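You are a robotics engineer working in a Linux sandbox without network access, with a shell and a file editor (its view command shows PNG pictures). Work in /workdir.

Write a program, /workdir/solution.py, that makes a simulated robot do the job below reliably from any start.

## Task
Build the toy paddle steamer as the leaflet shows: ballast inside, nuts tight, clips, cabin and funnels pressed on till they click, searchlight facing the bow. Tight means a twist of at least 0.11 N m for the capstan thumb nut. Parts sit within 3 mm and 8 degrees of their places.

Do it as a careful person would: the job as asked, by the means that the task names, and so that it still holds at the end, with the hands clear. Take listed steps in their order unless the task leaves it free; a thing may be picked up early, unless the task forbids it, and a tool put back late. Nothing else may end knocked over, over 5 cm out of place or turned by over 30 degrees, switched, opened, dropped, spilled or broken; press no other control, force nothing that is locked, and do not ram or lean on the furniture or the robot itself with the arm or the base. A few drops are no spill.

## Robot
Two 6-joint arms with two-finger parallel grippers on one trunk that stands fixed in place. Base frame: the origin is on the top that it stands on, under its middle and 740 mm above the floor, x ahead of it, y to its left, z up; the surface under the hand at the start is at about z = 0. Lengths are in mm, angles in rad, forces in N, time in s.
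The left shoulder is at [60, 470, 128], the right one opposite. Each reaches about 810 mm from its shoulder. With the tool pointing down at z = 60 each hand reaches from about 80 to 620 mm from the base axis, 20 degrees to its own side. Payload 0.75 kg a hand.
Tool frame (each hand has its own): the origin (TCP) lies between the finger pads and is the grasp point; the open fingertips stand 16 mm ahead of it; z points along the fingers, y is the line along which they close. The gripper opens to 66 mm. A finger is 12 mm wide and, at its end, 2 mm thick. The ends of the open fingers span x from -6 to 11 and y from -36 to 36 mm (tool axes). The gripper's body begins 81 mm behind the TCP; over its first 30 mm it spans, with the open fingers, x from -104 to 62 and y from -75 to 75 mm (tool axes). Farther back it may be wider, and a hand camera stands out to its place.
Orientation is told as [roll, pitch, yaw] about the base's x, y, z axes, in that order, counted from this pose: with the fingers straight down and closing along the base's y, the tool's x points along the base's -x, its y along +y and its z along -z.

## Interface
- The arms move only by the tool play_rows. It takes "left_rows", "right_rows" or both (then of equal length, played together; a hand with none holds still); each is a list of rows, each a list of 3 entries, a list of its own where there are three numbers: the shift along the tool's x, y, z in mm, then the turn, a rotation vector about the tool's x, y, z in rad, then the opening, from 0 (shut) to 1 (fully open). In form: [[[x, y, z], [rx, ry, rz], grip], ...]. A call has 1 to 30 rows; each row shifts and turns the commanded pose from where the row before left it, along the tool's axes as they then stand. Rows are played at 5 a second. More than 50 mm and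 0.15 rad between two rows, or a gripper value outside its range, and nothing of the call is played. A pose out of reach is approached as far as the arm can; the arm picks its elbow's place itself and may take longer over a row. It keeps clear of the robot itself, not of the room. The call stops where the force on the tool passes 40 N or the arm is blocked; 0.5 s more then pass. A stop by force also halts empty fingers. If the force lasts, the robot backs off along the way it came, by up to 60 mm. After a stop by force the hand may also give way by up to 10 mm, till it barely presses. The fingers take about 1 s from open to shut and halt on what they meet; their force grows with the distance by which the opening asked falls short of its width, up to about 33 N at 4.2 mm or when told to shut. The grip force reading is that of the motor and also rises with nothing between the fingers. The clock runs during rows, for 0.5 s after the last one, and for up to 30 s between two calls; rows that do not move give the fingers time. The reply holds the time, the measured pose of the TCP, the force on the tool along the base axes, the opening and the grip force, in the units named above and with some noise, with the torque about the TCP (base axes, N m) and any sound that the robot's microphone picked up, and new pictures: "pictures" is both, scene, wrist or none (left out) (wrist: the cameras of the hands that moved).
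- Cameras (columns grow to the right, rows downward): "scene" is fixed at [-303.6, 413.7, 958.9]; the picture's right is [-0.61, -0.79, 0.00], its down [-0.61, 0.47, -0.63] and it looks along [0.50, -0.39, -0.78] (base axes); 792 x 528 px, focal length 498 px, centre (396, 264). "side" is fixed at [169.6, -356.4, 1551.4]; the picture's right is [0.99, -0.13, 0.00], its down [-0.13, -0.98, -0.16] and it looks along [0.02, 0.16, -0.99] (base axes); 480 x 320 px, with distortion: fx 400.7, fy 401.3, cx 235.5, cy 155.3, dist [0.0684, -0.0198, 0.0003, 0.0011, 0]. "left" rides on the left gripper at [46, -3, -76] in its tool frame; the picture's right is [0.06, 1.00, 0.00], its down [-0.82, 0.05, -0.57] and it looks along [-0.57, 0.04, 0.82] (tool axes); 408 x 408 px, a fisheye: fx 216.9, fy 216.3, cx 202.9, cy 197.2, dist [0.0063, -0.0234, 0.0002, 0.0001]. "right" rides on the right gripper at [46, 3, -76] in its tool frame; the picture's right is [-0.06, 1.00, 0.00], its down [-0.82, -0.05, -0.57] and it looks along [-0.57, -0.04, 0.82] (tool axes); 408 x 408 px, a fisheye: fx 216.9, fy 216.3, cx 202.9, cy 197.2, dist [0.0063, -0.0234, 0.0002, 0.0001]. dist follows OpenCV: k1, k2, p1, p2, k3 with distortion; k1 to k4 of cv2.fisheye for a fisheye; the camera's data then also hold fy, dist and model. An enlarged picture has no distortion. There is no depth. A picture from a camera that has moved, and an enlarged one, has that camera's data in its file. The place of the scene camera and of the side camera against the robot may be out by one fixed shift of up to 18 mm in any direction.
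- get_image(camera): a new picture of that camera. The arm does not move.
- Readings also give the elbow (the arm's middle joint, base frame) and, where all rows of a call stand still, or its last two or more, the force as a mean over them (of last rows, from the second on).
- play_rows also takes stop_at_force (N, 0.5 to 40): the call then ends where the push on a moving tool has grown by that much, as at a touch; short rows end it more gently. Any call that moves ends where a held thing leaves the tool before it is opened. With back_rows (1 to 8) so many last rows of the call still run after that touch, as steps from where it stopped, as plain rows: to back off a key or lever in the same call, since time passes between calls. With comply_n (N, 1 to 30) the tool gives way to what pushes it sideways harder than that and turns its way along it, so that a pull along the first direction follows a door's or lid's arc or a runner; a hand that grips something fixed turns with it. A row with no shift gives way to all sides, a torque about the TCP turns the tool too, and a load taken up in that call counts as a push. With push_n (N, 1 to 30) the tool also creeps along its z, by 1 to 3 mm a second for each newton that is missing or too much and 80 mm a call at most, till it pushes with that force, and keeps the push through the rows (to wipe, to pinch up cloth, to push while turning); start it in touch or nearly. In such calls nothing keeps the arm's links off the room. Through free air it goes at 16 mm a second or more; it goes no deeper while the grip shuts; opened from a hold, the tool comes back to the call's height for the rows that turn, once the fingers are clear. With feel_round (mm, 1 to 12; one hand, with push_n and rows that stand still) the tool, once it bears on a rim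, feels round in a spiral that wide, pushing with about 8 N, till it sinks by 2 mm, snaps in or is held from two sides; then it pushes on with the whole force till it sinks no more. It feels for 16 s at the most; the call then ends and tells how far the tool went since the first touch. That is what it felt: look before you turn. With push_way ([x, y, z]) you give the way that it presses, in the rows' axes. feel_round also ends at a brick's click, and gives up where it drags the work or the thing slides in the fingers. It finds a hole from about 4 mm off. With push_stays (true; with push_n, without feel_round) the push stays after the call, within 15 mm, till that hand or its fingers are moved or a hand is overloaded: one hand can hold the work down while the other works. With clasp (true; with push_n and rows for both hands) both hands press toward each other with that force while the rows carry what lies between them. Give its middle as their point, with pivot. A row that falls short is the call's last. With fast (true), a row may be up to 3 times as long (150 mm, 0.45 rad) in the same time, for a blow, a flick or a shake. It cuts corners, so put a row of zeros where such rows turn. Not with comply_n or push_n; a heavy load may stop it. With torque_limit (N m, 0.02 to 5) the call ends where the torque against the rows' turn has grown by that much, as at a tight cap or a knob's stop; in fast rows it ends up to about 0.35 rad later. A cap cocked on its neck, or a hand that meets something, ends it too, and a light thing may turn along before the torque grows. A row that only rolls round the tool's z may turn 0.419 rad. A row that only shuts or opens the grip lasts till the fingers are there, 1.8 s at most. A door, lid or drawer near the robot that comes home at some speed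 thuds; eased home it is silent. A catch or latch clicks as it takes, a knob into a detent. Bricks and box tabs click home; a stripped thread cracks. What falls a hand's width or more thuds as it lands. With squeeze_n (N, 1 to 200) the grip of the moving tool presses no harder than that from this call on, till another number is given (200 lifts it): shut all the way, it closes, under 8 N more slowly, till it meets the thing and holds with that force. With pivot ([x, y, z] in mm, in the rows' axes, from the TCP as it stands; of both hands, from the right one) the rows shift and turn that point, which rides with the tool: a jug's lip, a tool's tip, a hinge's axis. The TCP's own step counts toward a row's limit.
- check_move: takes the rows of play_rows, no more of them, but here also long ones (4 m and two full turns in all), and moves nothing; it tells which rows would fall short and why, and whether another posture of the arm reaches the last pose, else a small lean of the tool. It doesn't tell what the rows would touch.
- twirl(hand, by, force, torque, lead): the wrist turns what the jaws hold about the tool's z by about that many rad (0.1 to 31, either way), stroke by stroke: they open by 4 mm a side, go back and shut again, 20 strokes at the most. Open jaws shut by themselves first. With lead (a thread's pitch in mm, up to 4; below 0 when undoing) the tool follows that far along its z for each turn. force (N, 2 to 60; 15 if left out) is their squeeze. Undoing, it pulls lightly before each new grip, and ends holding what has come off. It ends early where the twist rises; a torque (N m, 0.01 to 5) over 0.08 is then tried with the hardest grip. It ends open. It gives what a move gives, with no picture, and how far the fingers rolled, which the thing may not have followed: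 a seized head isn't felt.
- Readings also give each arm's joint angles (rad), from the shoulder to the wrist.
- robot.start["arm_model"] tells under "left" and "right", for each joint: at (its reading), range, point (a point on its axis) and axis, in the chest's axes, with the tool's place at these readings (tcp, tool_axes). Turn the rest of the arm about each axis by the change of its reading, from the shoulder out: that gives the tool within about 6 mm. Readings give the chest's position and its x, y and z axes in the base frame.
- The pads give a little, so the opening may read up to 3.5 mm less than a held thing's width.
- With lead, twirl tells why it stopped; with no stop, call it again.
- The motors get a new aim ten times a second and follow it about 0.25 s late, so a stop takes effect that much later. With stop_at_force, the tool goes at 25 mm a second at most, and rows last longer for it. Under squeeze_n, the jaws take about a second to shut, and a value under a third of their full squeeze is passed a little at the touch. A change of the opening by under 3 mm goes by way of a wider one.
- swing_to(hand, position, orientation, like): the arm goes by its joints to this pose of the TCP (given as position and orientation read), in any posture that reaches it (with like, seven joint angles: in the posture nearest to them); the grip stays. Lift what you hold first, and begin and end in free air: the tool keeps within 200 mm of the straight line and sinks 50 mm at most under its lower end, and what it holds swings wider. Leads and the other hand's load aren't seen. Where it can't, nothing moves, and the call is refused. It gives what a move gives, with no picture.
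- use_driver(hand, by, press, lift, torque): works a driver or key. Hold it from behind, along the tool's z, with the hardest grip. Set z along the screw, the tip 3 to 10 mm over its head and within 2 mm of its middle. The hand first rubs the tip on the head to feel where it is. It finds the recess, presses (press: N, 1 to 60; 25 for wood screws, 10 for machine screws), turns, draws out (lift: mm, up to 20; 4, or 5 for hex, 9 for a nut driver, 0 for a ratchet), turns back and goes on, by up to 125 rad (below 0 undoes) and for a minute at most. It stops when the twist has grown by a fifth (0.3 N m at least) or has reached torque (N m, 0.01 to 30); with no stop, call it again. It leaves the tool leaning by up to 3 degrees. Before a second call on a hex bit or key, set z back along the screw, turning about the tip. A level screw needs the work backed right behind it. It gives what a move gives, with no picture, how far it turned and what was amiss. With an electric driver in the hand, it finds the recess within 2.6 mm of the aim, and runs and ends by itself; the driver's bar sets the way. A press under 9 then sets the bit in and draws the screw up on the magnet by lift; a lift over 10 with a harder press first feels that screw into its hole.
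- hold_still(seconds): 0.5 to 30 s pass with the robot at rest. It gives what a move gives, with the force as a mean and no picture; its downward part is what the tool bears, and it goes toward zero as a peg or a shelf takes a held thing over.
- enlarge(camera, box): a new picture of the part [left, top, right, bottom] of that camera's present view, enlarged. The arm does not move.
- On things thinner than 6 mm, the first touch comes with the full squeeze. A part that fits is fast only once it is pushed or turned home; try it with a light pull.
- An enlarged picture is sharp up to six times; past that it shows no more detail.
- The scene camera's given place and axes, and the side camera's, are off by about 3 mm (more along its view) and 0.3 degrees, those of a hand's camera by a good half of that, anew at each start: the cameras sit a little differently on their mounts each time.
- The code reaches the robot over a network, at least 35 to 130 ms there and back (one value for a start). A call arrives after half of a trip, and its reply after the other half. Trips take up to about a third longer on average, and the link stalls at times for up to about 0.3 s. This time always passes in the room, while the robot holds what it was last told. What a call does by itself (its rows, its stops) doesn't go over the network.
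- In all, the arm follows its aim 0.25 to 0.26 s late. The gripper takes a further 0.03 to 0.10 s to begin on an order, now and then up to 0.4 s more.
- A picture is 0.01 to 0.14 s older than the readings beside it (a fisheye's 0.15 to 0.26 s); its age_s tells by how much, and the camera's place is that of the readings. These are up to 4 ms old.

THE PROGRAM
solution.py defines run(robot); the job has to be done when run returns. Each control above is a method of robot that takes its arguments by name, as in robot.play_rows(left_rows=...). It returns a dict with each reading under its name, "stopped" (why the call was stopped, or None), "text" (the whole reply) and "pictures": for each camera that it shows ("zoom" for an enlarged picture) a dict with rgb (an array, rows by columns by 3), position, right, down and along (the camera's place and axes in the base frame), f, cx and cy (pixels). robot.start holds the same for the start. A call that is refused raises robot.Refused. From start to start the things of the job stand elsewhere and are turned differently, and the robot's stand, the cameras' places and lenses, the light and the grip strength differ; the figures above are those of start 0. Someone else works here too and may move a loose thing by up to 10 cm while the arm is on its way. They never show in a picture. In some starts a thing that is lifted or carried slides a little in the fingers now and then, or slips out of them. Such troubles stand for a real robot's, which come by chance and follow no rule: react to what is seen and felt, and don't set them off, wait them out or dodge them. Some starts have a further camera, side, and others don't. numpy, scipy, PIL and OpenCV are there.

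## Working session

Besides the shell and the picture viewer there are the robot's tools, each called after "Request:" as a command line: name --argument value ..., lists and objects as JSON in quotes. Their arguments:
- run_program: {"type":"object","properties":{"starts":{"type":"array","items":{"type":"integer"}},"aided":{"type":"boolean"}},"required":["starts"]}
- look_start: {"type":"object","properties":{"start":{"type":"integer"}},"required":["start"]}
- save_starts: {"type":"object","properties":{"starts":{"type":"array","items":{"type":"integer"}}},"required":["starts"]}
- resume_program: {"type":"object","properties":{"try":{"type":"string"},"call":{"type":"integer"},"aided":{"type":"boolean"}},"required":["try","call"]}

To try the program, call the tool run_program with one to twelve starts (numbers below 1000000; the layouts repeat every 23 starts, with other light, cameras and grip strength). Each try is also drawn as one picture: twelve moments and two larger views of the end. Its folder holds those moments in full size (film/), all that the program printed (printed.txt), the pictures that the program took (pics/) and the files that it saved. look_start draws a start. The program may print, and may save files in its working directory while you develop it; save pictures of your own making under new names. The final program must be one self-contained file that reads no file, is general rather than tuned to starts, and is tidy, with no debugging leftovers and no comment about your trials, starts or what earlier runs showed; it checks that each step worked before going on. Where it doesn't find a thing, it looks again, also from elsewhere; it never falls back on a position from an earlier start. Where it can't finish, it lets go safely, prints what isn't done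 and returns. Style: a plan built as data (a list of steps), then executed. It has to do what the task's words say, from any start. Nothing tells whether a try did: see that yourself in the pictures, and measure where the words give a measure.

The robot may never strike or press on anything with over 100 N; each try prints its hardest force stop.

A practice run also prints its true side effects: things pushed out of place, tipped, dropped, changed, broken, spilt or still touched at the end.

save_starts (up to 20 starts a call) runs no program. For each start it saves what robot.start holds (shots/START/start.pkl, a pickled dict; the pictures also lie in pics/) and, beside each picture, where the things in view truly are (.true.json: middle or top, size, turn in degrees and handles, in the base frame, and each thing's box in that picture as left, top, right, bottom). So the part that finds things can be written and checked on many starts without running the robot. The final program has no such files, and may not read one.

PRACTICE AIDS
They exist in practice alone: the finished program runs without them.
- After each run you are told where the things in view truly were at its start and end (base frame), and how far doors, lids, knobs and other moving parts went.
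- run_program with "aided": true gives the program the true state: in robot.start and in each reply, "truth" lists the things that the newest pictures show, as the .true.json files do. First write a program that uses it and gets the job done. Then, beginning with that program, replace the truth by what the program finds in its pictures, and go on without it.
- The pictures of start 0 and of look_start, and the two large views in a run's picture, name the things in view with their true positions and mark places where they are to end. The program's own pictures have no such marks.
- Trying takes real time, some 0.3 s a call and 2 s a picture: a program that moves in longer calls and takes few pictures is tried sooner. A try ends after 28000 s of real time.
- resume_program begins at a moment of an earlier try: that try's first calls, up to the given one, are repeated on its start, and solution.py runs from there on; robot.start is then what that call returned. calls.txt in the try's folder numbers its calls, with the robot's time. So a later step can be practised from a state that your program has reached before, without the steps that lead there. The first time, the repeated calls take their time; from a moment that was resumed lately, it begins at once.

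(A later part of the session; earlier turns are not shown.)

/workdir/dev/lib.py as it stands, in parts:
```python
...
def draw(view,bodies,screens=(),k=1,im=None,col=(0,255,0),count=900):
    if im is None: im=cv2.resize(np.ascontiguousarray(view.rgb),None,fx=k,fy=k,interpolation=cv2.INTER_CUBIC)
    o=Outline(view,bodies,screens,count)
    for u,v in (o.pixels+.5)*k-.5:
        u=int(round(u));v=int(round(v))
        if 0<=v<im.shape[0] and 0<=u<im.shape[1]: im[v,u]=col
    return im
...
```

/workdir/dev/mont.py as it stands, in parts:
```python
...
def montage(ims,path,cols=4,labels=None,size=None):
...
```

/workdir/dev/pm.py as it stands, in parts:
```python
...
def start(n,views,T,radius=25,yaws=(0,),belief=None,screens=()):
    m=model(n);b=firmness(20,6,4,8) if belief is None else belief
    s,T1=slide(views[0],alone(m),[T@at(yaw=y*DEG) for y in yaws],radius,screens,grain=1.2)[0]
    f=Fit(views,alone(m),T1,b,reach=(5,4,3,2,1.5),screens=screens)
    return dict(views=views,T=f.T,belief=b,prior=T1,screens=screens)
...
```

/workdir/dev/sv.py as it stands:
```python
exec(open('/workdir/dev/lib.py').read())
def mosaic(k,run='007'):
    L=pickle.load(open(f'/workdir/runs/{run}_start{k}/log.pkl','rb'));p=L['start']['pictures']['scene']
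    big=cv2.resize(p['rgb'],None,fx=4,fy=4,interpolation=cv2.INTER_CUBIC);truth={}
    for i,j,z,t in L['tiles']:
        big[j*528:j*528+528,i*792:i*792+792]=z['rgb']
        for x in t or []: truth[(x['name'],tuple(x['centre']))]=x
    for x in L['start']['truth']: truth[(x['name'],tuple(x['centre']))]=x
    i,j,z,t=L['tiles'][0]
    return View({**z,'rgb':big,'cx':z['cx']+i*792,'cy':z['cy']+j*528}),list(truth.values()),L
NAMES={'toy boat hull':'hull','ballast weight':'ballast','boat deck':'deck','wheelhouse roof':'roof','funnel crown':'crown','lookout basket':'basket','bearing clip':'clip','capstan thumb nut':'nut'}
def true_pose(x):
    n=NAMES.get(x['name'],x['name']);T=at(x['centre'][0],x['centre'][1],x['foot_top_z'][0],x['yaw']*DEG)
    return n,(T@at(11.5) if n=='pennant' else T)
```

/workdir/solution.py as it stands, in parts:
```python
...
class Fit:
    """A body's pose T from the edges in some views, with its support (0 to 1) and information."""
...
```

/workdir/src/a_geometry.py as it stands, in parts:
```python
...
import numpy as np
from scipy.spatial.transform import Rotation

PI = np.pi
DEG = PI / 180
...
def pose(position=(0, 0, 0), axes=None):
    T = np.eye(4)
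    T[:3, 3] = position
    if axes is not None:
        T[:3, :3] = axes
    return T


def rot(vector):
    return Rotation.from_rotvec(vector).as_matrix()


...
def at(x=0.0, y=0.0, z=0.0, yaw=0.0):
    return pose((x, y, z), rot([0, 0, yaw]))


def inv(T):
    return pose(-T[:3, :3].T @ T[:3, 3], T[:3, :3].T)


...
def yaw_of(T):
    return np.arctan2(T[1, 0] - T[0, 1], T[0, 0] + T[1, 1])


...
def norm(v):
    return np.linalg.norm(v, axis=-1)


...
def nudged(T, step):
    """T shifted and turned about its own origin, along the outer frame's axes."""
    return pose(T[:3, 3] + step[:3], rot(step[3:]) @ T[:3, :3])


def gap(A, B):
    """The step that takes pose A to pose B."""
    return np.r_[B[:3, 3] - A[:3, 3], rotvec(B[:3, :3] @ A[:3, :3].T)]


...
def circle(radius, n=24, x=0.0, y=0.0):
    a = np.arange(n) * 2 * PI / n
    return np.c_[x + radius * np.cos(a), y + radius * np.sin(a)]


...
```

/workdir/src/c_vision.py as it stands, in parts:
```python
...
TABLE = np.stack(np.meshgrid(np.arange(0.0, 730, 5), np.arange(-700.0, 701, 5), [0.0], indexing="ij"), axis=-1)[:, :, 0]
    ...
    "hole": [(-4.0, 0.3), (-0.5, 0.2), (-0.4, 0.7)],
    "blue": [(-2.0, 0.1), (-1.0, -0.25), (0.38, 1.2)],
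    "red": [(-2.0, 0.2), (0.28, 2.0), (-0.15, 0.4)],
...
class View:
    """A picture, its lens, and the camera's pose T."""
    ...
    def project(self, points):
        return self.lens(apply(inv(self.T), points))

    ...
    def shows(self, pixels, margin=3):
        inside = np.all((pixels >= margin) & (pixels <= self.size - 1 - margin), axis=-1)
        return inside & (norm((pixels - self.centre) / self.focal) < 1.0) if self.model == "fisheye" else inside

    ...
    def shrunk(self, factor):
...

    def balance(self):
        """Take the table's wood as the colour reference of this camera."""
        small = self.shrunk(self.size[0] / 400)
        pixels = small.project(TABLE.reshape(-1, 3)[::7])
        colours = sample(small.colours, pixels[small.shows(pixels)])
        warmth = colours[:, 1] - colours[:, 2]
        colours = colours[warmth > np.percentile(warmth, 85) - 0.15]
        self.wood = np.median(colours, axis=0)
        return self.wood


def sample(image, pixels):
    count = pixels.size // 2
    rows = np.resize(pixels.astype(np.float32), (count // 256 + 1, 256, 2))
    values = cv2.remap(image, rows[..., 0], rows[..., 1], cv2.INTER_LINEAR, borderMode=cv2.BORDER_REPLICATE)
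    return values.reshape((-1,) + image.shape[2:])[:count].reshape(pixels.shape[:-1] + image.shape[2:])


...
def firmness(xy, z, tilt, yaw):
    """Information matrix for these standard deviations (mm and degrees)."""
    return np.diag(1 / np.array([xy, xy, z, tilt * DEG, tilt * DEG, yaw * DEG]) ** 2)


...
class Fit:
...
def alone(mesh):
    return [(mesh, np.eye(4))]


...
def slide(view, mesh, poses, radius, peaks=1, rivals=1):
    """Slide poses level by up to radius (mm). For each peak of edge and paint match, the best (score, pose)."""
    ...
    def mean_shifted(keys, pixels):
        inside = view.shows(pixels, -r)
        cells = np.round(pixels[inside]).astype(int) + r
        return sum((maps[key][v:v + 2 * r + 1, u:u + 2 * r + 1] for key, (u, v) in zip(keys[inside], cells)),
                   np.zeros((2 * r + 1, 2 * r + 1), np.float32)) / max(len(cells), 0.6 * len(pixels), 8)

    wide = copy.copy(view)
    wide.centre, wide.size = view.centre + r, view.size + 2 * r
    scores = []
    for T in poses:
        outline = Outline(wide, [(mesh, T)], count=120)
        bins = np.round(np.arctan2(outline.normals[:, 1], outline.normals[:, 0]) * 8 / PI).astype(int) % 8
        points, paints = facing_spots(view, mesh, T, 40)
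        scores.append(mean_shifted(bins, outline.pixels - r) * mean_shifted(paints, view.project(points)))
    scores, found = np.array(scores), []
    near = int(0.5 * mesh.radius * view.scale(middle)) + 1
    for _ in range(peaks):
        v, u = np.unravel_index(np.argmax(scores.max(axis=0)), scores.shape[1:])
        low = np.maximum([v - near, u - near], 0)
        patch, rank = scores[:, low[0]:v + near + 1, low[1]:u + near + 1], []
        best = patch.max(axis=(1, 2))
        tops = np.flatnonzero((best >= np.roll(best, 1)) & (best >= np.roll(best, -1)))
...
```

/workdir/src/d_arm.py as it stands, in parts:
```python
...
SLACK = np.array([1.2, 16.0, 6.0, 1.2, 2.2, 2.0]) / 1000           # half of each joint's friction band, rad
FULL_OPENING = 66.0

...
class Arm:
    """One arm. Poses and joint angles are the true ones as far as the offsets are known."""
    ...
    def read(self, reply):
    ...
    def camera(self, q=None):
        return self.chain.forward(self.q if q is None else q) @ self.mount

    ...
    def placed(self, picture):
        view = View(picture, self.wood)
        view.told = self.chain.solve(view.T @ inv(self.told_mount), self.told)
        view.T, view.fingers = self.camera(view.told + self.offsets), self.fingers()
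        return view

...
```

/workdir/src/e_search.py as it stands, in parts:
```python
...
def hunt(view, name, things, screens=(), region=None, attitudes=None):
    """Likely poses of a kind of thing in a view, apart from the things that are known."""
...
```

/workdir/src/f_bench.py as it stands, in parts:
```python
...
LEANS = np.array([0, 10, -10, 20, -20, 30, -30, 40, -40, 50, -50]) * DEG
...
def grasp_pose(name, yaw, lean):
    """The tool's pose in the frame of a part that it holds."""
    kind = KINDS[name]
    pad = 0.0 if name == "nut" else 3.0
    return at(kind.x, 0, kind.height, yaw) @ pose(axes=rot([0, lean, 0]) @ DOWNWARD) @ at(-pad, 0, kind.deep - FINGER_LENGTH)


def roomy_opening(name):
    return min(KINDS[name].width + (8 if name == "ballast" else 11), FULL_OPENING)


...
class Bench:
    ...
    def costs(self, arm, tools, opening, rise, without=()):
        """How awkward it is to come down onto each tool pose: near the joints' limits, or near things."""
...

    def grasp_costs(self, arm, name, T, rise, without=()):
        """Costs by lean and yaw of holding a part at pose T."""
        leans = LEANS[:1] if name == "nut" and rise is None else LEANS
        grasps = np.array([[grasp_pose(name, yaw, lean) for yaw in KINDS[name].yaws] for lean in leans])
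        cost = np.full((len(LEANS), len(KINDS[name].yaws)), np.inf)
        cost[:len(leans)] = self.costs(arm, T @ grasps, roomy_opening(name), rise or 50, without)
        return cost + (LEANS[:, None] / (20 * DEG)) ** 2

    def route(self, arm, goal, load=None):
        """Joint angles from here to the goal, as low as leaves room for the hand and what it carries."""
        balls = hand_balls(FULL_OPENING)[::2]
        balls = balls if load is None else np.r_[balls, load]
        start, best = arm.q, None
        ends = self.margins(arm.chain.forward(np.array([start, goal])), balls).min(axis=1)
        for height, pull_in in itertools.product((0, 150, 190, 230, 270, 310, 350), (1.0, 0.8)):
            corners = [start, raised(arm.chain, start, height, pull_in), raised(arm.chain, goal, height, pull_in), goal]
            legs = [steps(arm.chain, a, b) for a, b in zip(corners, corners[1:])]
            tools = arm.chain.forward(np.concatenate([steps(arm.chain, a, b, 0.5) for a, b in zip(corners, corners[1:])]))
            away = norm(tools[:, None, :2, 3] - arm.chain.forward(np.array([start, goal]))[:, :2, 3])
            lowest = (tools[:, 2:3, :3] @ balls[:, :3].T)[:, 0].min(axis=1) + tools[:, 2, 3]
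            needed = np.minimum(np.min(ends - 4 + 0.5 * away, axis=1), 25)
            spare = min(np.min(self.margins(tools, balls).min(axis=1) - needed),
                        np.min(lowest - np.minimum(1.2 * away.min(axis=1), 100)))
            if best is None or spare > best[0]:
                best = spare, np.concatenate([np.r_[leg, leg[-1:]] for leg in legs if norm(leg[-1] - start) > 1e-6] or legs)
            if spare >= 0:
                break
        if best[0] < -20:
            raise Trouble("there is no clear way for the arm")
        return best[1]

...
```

```bash
cd /workdir; cat > src/g_survey.py <<'E'


# ---------------------------------------------------------------- survey and calibration

class Calibration:
    """The arms' joint offsets and the hull's pose that best explain what the hands' cameras saw of the hull."""

    def __init__(self, arms, hull):
        self.arms, self.hull, self.guess = arms, hull, hull.T
        self.sightings, self.unknowns = [], np.zeros(6 * len(arms) + 3)
        self.mounts = {arm: firmness(1.5, 1.5, 0.15, 0.15) for arm in arms}

    def fit_mount(self, arm, view):
        """Where the camera sits on the hand, from the open fingertips in its picture."""
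        tips = [(mesh, inv(arm.mount) @ at(y=side * FULL_OPENING / 2)) for mesh, side in zip(FINGERTIPS, (1, -1))]
        view = copy.copy(view)
        view.T = arm.mount
        fit = Fit([view], tips, arm.mount, self.mounts[arm], reach=(4, 3, 2, 1, 0.7))
        if fit.support > 0.8:
            arm.mount = arm.mount @ inv(fit.T) @ arm.mount
            self.mounts[arm] = self.mounts[arm] + fit.information * 0.2

    def add(self, arm, view):
        self.fit_mount(arm, view)
        view.T = arm.camera(view.told + arm.offsets)
        mesh, seen = self.hull.mesh, sum(sighting[0] is arm for sighting in self.sightings)
        starts = [self.hull.T] if seen else []
        starts += [T for _, T in slide(view, mesh, [self.hull.T @ at(yaw=a * DEG) for a in range(-9, 10, 3)], 60, rivals=2)[0]]
        fits = [Fit([view], alone(mesh), T, firmness(40, 20, 6, 10), screens=view.fingers, reach=(14, 10, 7, 5, 3, 2, 1.5))
                for T in starts]
        fit = max(fits, key=lambda fit: fit.support)
        if fit.support < 0.7 or fit.seen < 100:
            return False
        lever = np.linalg.inv(np.eye(6) + np.pad(np.cross(np.eye(3), view.T[:3, 3] - fit.T[:3, 3]), ((0, 3), (3, 0))))
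        spread = 3 * lever @ np.linalg.inv(fit.information + firmness(40, 20, 6, 10)) @ lever.T
        spread += np.linalg.inv(firmness(0.5, 0.5, 0.15, 0.15))
        self.sightings.append((arm, view.told, inv(fit.T) @ view.T, np.linalg.inv(np.linalg.cholesky(spread))))
        self.solve()
        return True

    def misses(self, unknowns):
        hull = nudged(self.guess, np.r_[unknowns[-3:-1], 0, 0, 0, unknowns[-1]])
        offsets = dict(zip(self.arms, unknowns[:-3].reshape(-1, 6)))
        misses = [weigh @ gap(hull @ camera, arm.camera(told + offsets[arm])) for arm, told, camera, weigh in self.sightings]
        misses = [miss / (1 + np.mean(miss ** 2) / 9) ** 0.25 for miss in misses]
        return np.concatenate(misses + [unknowns / np.r_[np.tile(OFFSET_SPREAD, len(self.arms)), 12, 12, 0.5 * DEG]])

    def solve(self):
        self.unknowns = least_squares(self.misses, self.unknowns, x_scale="jac").x
        self.hull.T = nudged(self.guess, np.r_[self.unknowns[-3:-1], 0, 0, 0, self.unknowns[-1]])
        for arm, offsets in zip(self.arms, self.unknowns[:-3].reshape(-1, 6)):
            arm.offsets = offsets
E
sed -i 's/^from scipy.spatial.transform import Rotation/from scipy.optimize import least_squares\nfrom scipy.spatial.transform import Rotation/' src/a_geometry.py
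sed -i 's/^FULL_OPENING = 66.0/OFFSET_SPREAD = np.array([1.0, 2.0, 2.0, 3.0, 3.0, 3.0]) * DEG          # how far the joints may be from their readings\nFULL_OPENING = 66.0/' src/d_arm.py
cat > dev/c1.py <<'E'
exec(open('/workdir/dev/sv.py').read())
import time,types
for k in (0,1,4,7,9,13):
    S=pickle.load(open(f'runs/006_start{k}/start.pkl','rb'));L=pickle.load(open(f'runs/006_start{k}/log.pkl','rb'))
    R=types.SimpleNamespace(start=S);arms={s:Arm(R,s) for s in('left','right')}
    sc=View(S['pictures']['scene']);sc.balance();h=hunt(sc,'hull',[],region=(np.array([300,0]),200))[0]
    h.T=at(*h.T[:2,3],0,yaw_of(h.T));C=Calibration(list(arms.values()),h);t0=time.time()
    for s,a in arms.items():
        out=[];n=0
        for tag,side,r,p,cmd in L:
            if side!=s or tag=='hand': continue
            a.told=a.chain.joints(r[s+'_joint angles']);a.width=66;v=a.placed(p)
            if a.wood is None: a.wood=v.balance()
            n+=1
            if n%2==0 and n<12: out.append(int(C.add(a,v)))
            else: a.__dict__.setdefault('rest',[]).append(v)
        E=[]
        for v in a.rest:
            v.T=a.camera(v.told+a.offsets);F=Fit([v],alone(h.mesh),h.T,firmness(40,20,6,10),screens=v.fingers,reach=(7,5,3,2,1.5))
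            if F.support>.75: E.append(gap(h.T,F.T)*[1,1,1,57.3,57.3,57.3])
        print(k,s[0],out,'off',(a.offsets/DEG).round(1),'mnt',(a.mount-a.told_mount)[:3,3].round(1),len(E),np.median(np.abs(E),0).round(1),'wood',a.wood)
    tr=[x for x in json.load(open(f'shots/{k}/pics/000_scene.true.json'))['things'] if 'hull' in x['name']][0]
    print('   hull',h.T[:2,3]-tr['centre'][:2],round(yaw_of(h.T)/DEG-tr['yaw'],1),round(time.time()-t0))
E
python3 dev/c1.py
```

```text
Traceback (most recent call last):
  File "/workdir/dev/c1.py", line 12, in <module>
    a.told=a.chain.joints(r[s+'_joint angles']);a.width=66;v=a.placed(p)
                                                             ~~~~~~~~^^^
  File "/workdir/src/d_arm.py", line 252, in placed
    view = View(picture, self.wood)
  File "/workdir/src/c_vision.py", line 29, in __init__
    self.rgb, self.wood = np.asarray(picture["rgb"])[..., :3], wood
                                     ~~~~~~~^^^^^^^
TypeError: 'NoneType' object is not subscriptable
```

```bash
cd /workdir; sed -i "s/if side!=s or tag=='hand': continue/if side!=s or tag=='hand' or p is None: continue/" dev/c1.py; python3 dev/c1.py
```

```text
0 l [0, 0, 0, 0, 0] off [0. 0. 0. 0. 0. 0.] mnt [-0.3  0.3  0.6] 0 nan wood [ 4.15  0.12 -0.22]
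0 r [1, 1, 1, 1, 1] off [-0.9  0.4 -1.   1.6  2.  -1.5] mnt [ 0.9  0.1 -0.4] 16 [0.4 0.2 0.3 0.1 0.1 0.1] wood [ 4.59  0.16 -0.24]
   hull [-0.53  1.03] -0.2 1
1 l [1, 1, 1, 1, 1] off [ 2.   0.  -0.4  2.2  1.3  2.3] mnt [ 0.9  0.5 -0. ] 15 [0.4 0.7 0.5 0.2 0.4 0.1] wood [ 4.44  0.16 -0.24]
1 r [1, 1, 1, 1, 1] off [-1.1  0.2 -1.1  2.8  0.8  0.7] mnt [-0.3 -0.6  1.2] 16 [0.5 0.8 0.2 0.1 0.1 0.1] wood [ 4.65  0.12 -0.23]
   hull [1.86 3.26] 0.9 2
4 l [1, 1, 1, 1, 1] off [-0.9  1.3 -2.3  5.1  0.8 -1.3] mnt [ 1.6 -0.4 -1.2] 16 [0.7 0.8 1.6 0.2 0.2 0.1] wood [ 4.2   0.16 -0.25]
4 r [1, 1, 1, 1, 1] off [-1.1 -0.1 -0.2  2.2 -0.1  0.9] mnt [0.2 0.7 1.2] 16 [0.2 0.3 0.3 0.1 0.2 0.1] wood [ 4.65  0.13 -0.25]
   hull [5.38 0.69] 0.1 2
7 l [0, 1, 1, 1, 1] off [-0.1 -0.  -0.2 -0.9 -0.9 -0.1] mnt [-0.8 -0.6 -1.9] 16 [0.6 0.4 0.6 0.2 0.6 0.3] wood [ 4.59  0.13 -0.22]
7 r [1, 1, 1, 1, 1] off [ 2.4  0.7 -1.2 -6.3 -0.2  1.8] mnt [1.7 0.3 0.4] 16 [1.  0.4 0.2 0.2 0.2 0.1] wood [ 4.66  0.14 -0.22]
   hull [ 0.4  -2.45] 0.2 2
9 l [1, 1, 1, 1, 1] off [ 1.2 -0.3 -0.1 -2.3  0.  -0.7] mnt [ 1.6 -0.7 -1.8] 15 [0.1 0.4 0.2 0.1 0.1 0.1] wood [ 4.1   0.07 -0.18]
9 r [1, 1, 1, 1, 1] off [ 0.3 -0.4  0.3 -0.1 -1.9  0.5] mnt [-1.8  1.6  1.1] 16 [0.2 0.4 0.4 0.1 0.2 0.1] wood [ 4.72  0.17 -0.24]
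   hull [4.2  0.46] 0.1 2
13 l [1, 1, 1, 1, 1] off [-0.6  0.1 -0.3  1.5  0.6 -1.6] mnt [ 0.8 -0.1 -1.9] 16 [0.4 0.4 0.2 0.2 0.2 0.1] wood [ 4.1  -0.02 -0.13]
13 r [1, 1, 1, 1, 1] off [-0.1 -0.2 -0.1  0.7  0.9 -0.9] mnt [ 0.7 -0.8  0.3] 16 [0.8 0.9 0.7 0.3 0.2 0.1] wood [ 4.47  0.1  -0.21]
   hull [-0.86 -1.12] 0.1 2
numpy/_core/fromnumeric.py:3860: RuntimeWarning: Mean of empty slice.
  return _methods._mean(a, axis=axis, dtype=dtype,
numpy/_core/_methods.py:144: RuntimeWarning: invalid value encountered in scalar divide
  ret = ret.dtype.type(ret / rcount)
```

```bash
cd /workdir; python3 - <<'E'
s=open('src/c_vision.py').read()
i=s.index('    def balance(');j=s.index('def sample(')
s=s[:i]+'''    def balance(self):
        """Take the table's wood, the warmest of what is bright there, as the colour reference of this camera."""
        small = self.shrunk(self.size[0] / 400)
        points = TABLE.reshape(-1, 3)[::7]
        pixels = small.project(points[norm(points - self.T[:3, 3]) < 2 * self.T[2, 3]])
        colours = sample(small.colours, pixels[small.shows(pixels)])
        colours = colours[colours[:, 0] > np.percentile(colours[:, 0], 90) - 0.55]
        warmth = colours[:, 1] - colours[:, 2]
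        self.wood = np.median(colours[warmth > np.percentile(warmth, 92) - 0.12], axis=0)
        return self.wood


'''+s[j:]
open('src/c_vision.py','w').write(s)
E
python3 - <<'E'
exec(open('/workdir/dev/sv.py').read())
import types
k=0;S=pickle.load(open(f'runs/006_start{k}/start.pkl','rb'));L=pickle.load(open(f'runs/006_start{k}/log.pkl','rb'))
a=Arm(types.SimpleNamespace(start=S),'left');T=at(275,-75,0,-PI/2);ims=[];m=MESHES['hull']
for tag,side,r,p,cmd in L:
    if side!='left' or tag=='hand' or p is None: continue
    a.told=a.chain.joints(r['left_joint angles']);v=a.placed(p);w=v.balance()
    s,T1=slide(v,m,[T@at(yaw=x*DEG) for x in range(-9,10,3)],60,rivals=2)[0][0]
    F=Fit([v],alone(m),T1,firmness(40,20,6,10),screens=v.fingers,reach=(14,10,7,5,3,2,1.5));print(tag,w,round(s,2),round(F.support,2),gap(T,F.T))
    ims.append(draw(v,[(m,F.T)],im=draw(v,[(m,T1)],col=(255,0,0))))
    if len(ims)==4: break
montage(ims,'/tmp/a.png',4,size=400)
E
```

```text
pic [ 4.96  0.16 -0.25] 0.19 0.92 [-0.82  1.61 -0.91 -0.    0.03  0.01]
pic [ 4.9   0.17 -0.27] 0.12 0.5 [-4.11 -8.59  6.78  0.01  0.2   0.02]
pic [ 4.95  0.17 -0.26] 0.23 0.92 [-0.35  1.24 -1.15 -0.    0.03  0.02]
pic [ 4.91  0.16 -0.27] 0.24 0.91 [-0.9   1.6  -1.26 -0.    0.03  0.01]
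```

View /tmp/a.png

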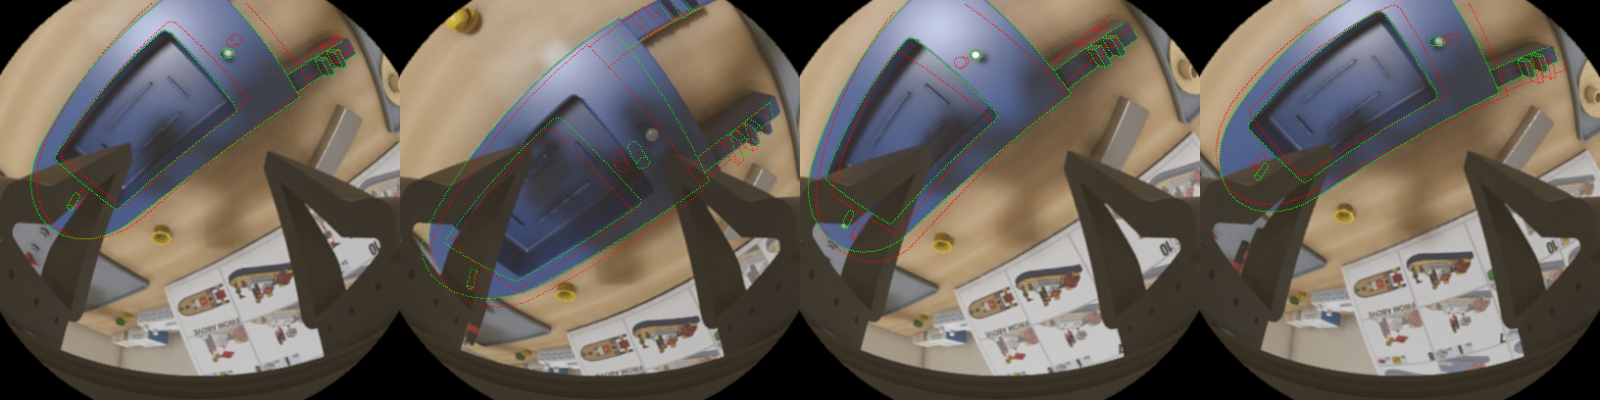

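```bash
cd /workdir; python3 - <<'E'
s=open('src/g_survey.py').read()
i=s.index('        mesh, seen = self.hull.mesh');j=s.index('        if fit.support < 0.7')
s=s[:i]+'''        for spread in (0, 4, 8):
            turns = [view.T @ pose(axes=rot([x, y, 0])) @ inv(view.T) for x, y in circle(spread * DEG, 1 + 2 * spread)]
            fit = max((Fit([view], alone(self.hull.mesh), turn @ self.hull.T, firmness(40, 20, 6, 10), screens=view.fingers,
                           reach=(14, 10, 7, 5, 3, 2, 1.5), count=250) for turn in turns), key=lambda fit: fit.support)
            if fit.support > 0.8:
                break
'''+s[j:]
open('src/g_survey.py','w').write(s)
s=open('src/c_vision.py').read()
s=s.replace("mean_shifted(bins, outline.pixels - r) * mean_shifted(paints, view.project(points)))","mean_shifted(bins, outline.pixels - r) * (0.2 + 0.8 * mean_shifted(paints, view.project(points))))")
s=s.replace('"blue": [(-2.0, 0.1), (-1.0, -0.25), (0.38, 1.2)]','"blue": [(-2.0, 0.4), (-1.0, -0.2), (0.36, 1.2)]')
open('src/c_vision.py','w').write(s)
s=open('src/f_bench.py').read()
i=s.index('    def grasp_costs(');j=s.index('    def route(')
s=s[:i]+'''    def grasp_costs(self, arm, name, T, rise, without=(), leans=LEANS):
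        """Costs by lean and yaw of holding a part at pose T."""
        grasps = np.array([[grasp_pose(name, yaw, lean) for yaw in KINDS[name].yaws] for lean in leans])
        return self.costs(arm, T @ grasps, roomy_opening(name), rise, without) + (leans[:, None] / (20 * DEG)) ** 2

'''+s[j:]
open('src/f_bench.py','w').write(s)
E
python3 dev/c1.py 2>&1 | cut -c1-150
```

```text
0 l [1, 1, 1, 1, 1] off [-0.3 -0.2 -0.1  1.3 -0.1  0.7] mnt [-0.3  0.3  0.6] 16 [0.3 0.7 0.5 0.1 0.2 0.1] wood [ 4.96  0.16 -0.25]
0 r [1, 1, 1, 1, 1] off [-1.   0.5 -1.1  1.6  2.  -1.5] mnt [ 0.9  0.1 -0.4] 16 [0.4 0.2 0.3 0.1 0.1 0.1] wood [ 5.05  0.19 -0.26]
   hull [0.24 1.02] -0.2 1
1 l [1, 1, 1, 1, 1] off [ 0.6  0.1 -0.6  2.2  1.4  2.5] mnt [ 0.9  0.5 -0. ] 15 [0.3 0.6 0.4 0.2 0.4 0.1] wood [ 5.14  0.19 -0.27]
1 r [1, 1, 1, 1, 1] off [-1.  -0.2 -0.5  2.9  0.5  1.3] mnt [-0.3 -0.6  1.2] 16 [0.3 0.5 0.2 0.1 0.2 0.1] wood [ 5.07  0.14 -0.24]
   hull [1.06 2.21] 0.3 1
4 l [1, 1, 0, 1, 1] off [-1.3  1.  -1.7  4.8  0.7 -2. ] mnt [ 1.6 -0.4 -1.2] 16 [0.7 0.9 1.3 0.2 0.2 0.1] wood [ 5.05  0.18 -0.28]
4 r [1, 1, 1, 1, 1] off [-0.8 -0.3  0.1  2.3 -0.2  0.9] mnt [0.2 0.7 1.2] 16 [0.1 0.3 0.4 0.1 0.3 0.1] wood [ 5.17  0.15 -0.27]
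   hull [2.93 0.89] 0.3 2
7 l [1, 1, 1, 0, 1] off [-0.3  0.1 -0.3 -0.4 -1.3 -0.4] mnt [-0.8 -0.6 -1.9] 16 [0.5 0.2 0.4 0.2 0.4 0.2] wood [ 5.24  0.15 -0.24]
7 r [1, 1, 1, 1, 1] off [ 2.2  0.7 -1.2 -6.3 -0.3  1.7] mnt [1.7 0.3 0.4] 16 [1.  0.4 0.2 0.2 0.2 0.1] wood [ 5.12  0.15 -0.24]
   hull [ 1.95 -3.56] 0.1 2
9 l [1, 1, 1, 1, 1] off [ 1.2 -0.3 -0.1 -2.3  0.1 -0.7] mnt [ 1.6 -0.7 -1.8] 15 [0.2 0.4 0.3 0.1 0.2 0.1] wood [ 4.94  0.11 -0.24]
9 r [1, 1, 1, 1, 1] off [ 0.3 -0.4  0.2 -0.2 -1.9  0.5] mnt [-1.8  1.6  1.1] 16 [0.2 0.3 0.4 0.1 0.2 0.1] wood [ 5.    0.18 -0.25]
   hull [3.94 0.54] 0.2 1
13 l [1, 1, 1, 1, 1] off [-0.6  0.1 -0.3  1.4  0.5 -1.6] mnt [ 0.8 -0.1 -1.9] 16 [0.4 0.4 0.2 0.2 0.2 0.1] wood [ 4.95  0.02 -0.17]
13 r [1, 1, 1, 0, 1] off [-0.  -0.1 -0.3  0.7  1.  -0.9] mnt [ 0.7 -0.8  0.3] 16 [0.7 0.9 0.7 0.3 0.2 0.1] wood [ 4.99  0.12 -0.23]
   hull [-0.99 -0.94] 0.1 1
```

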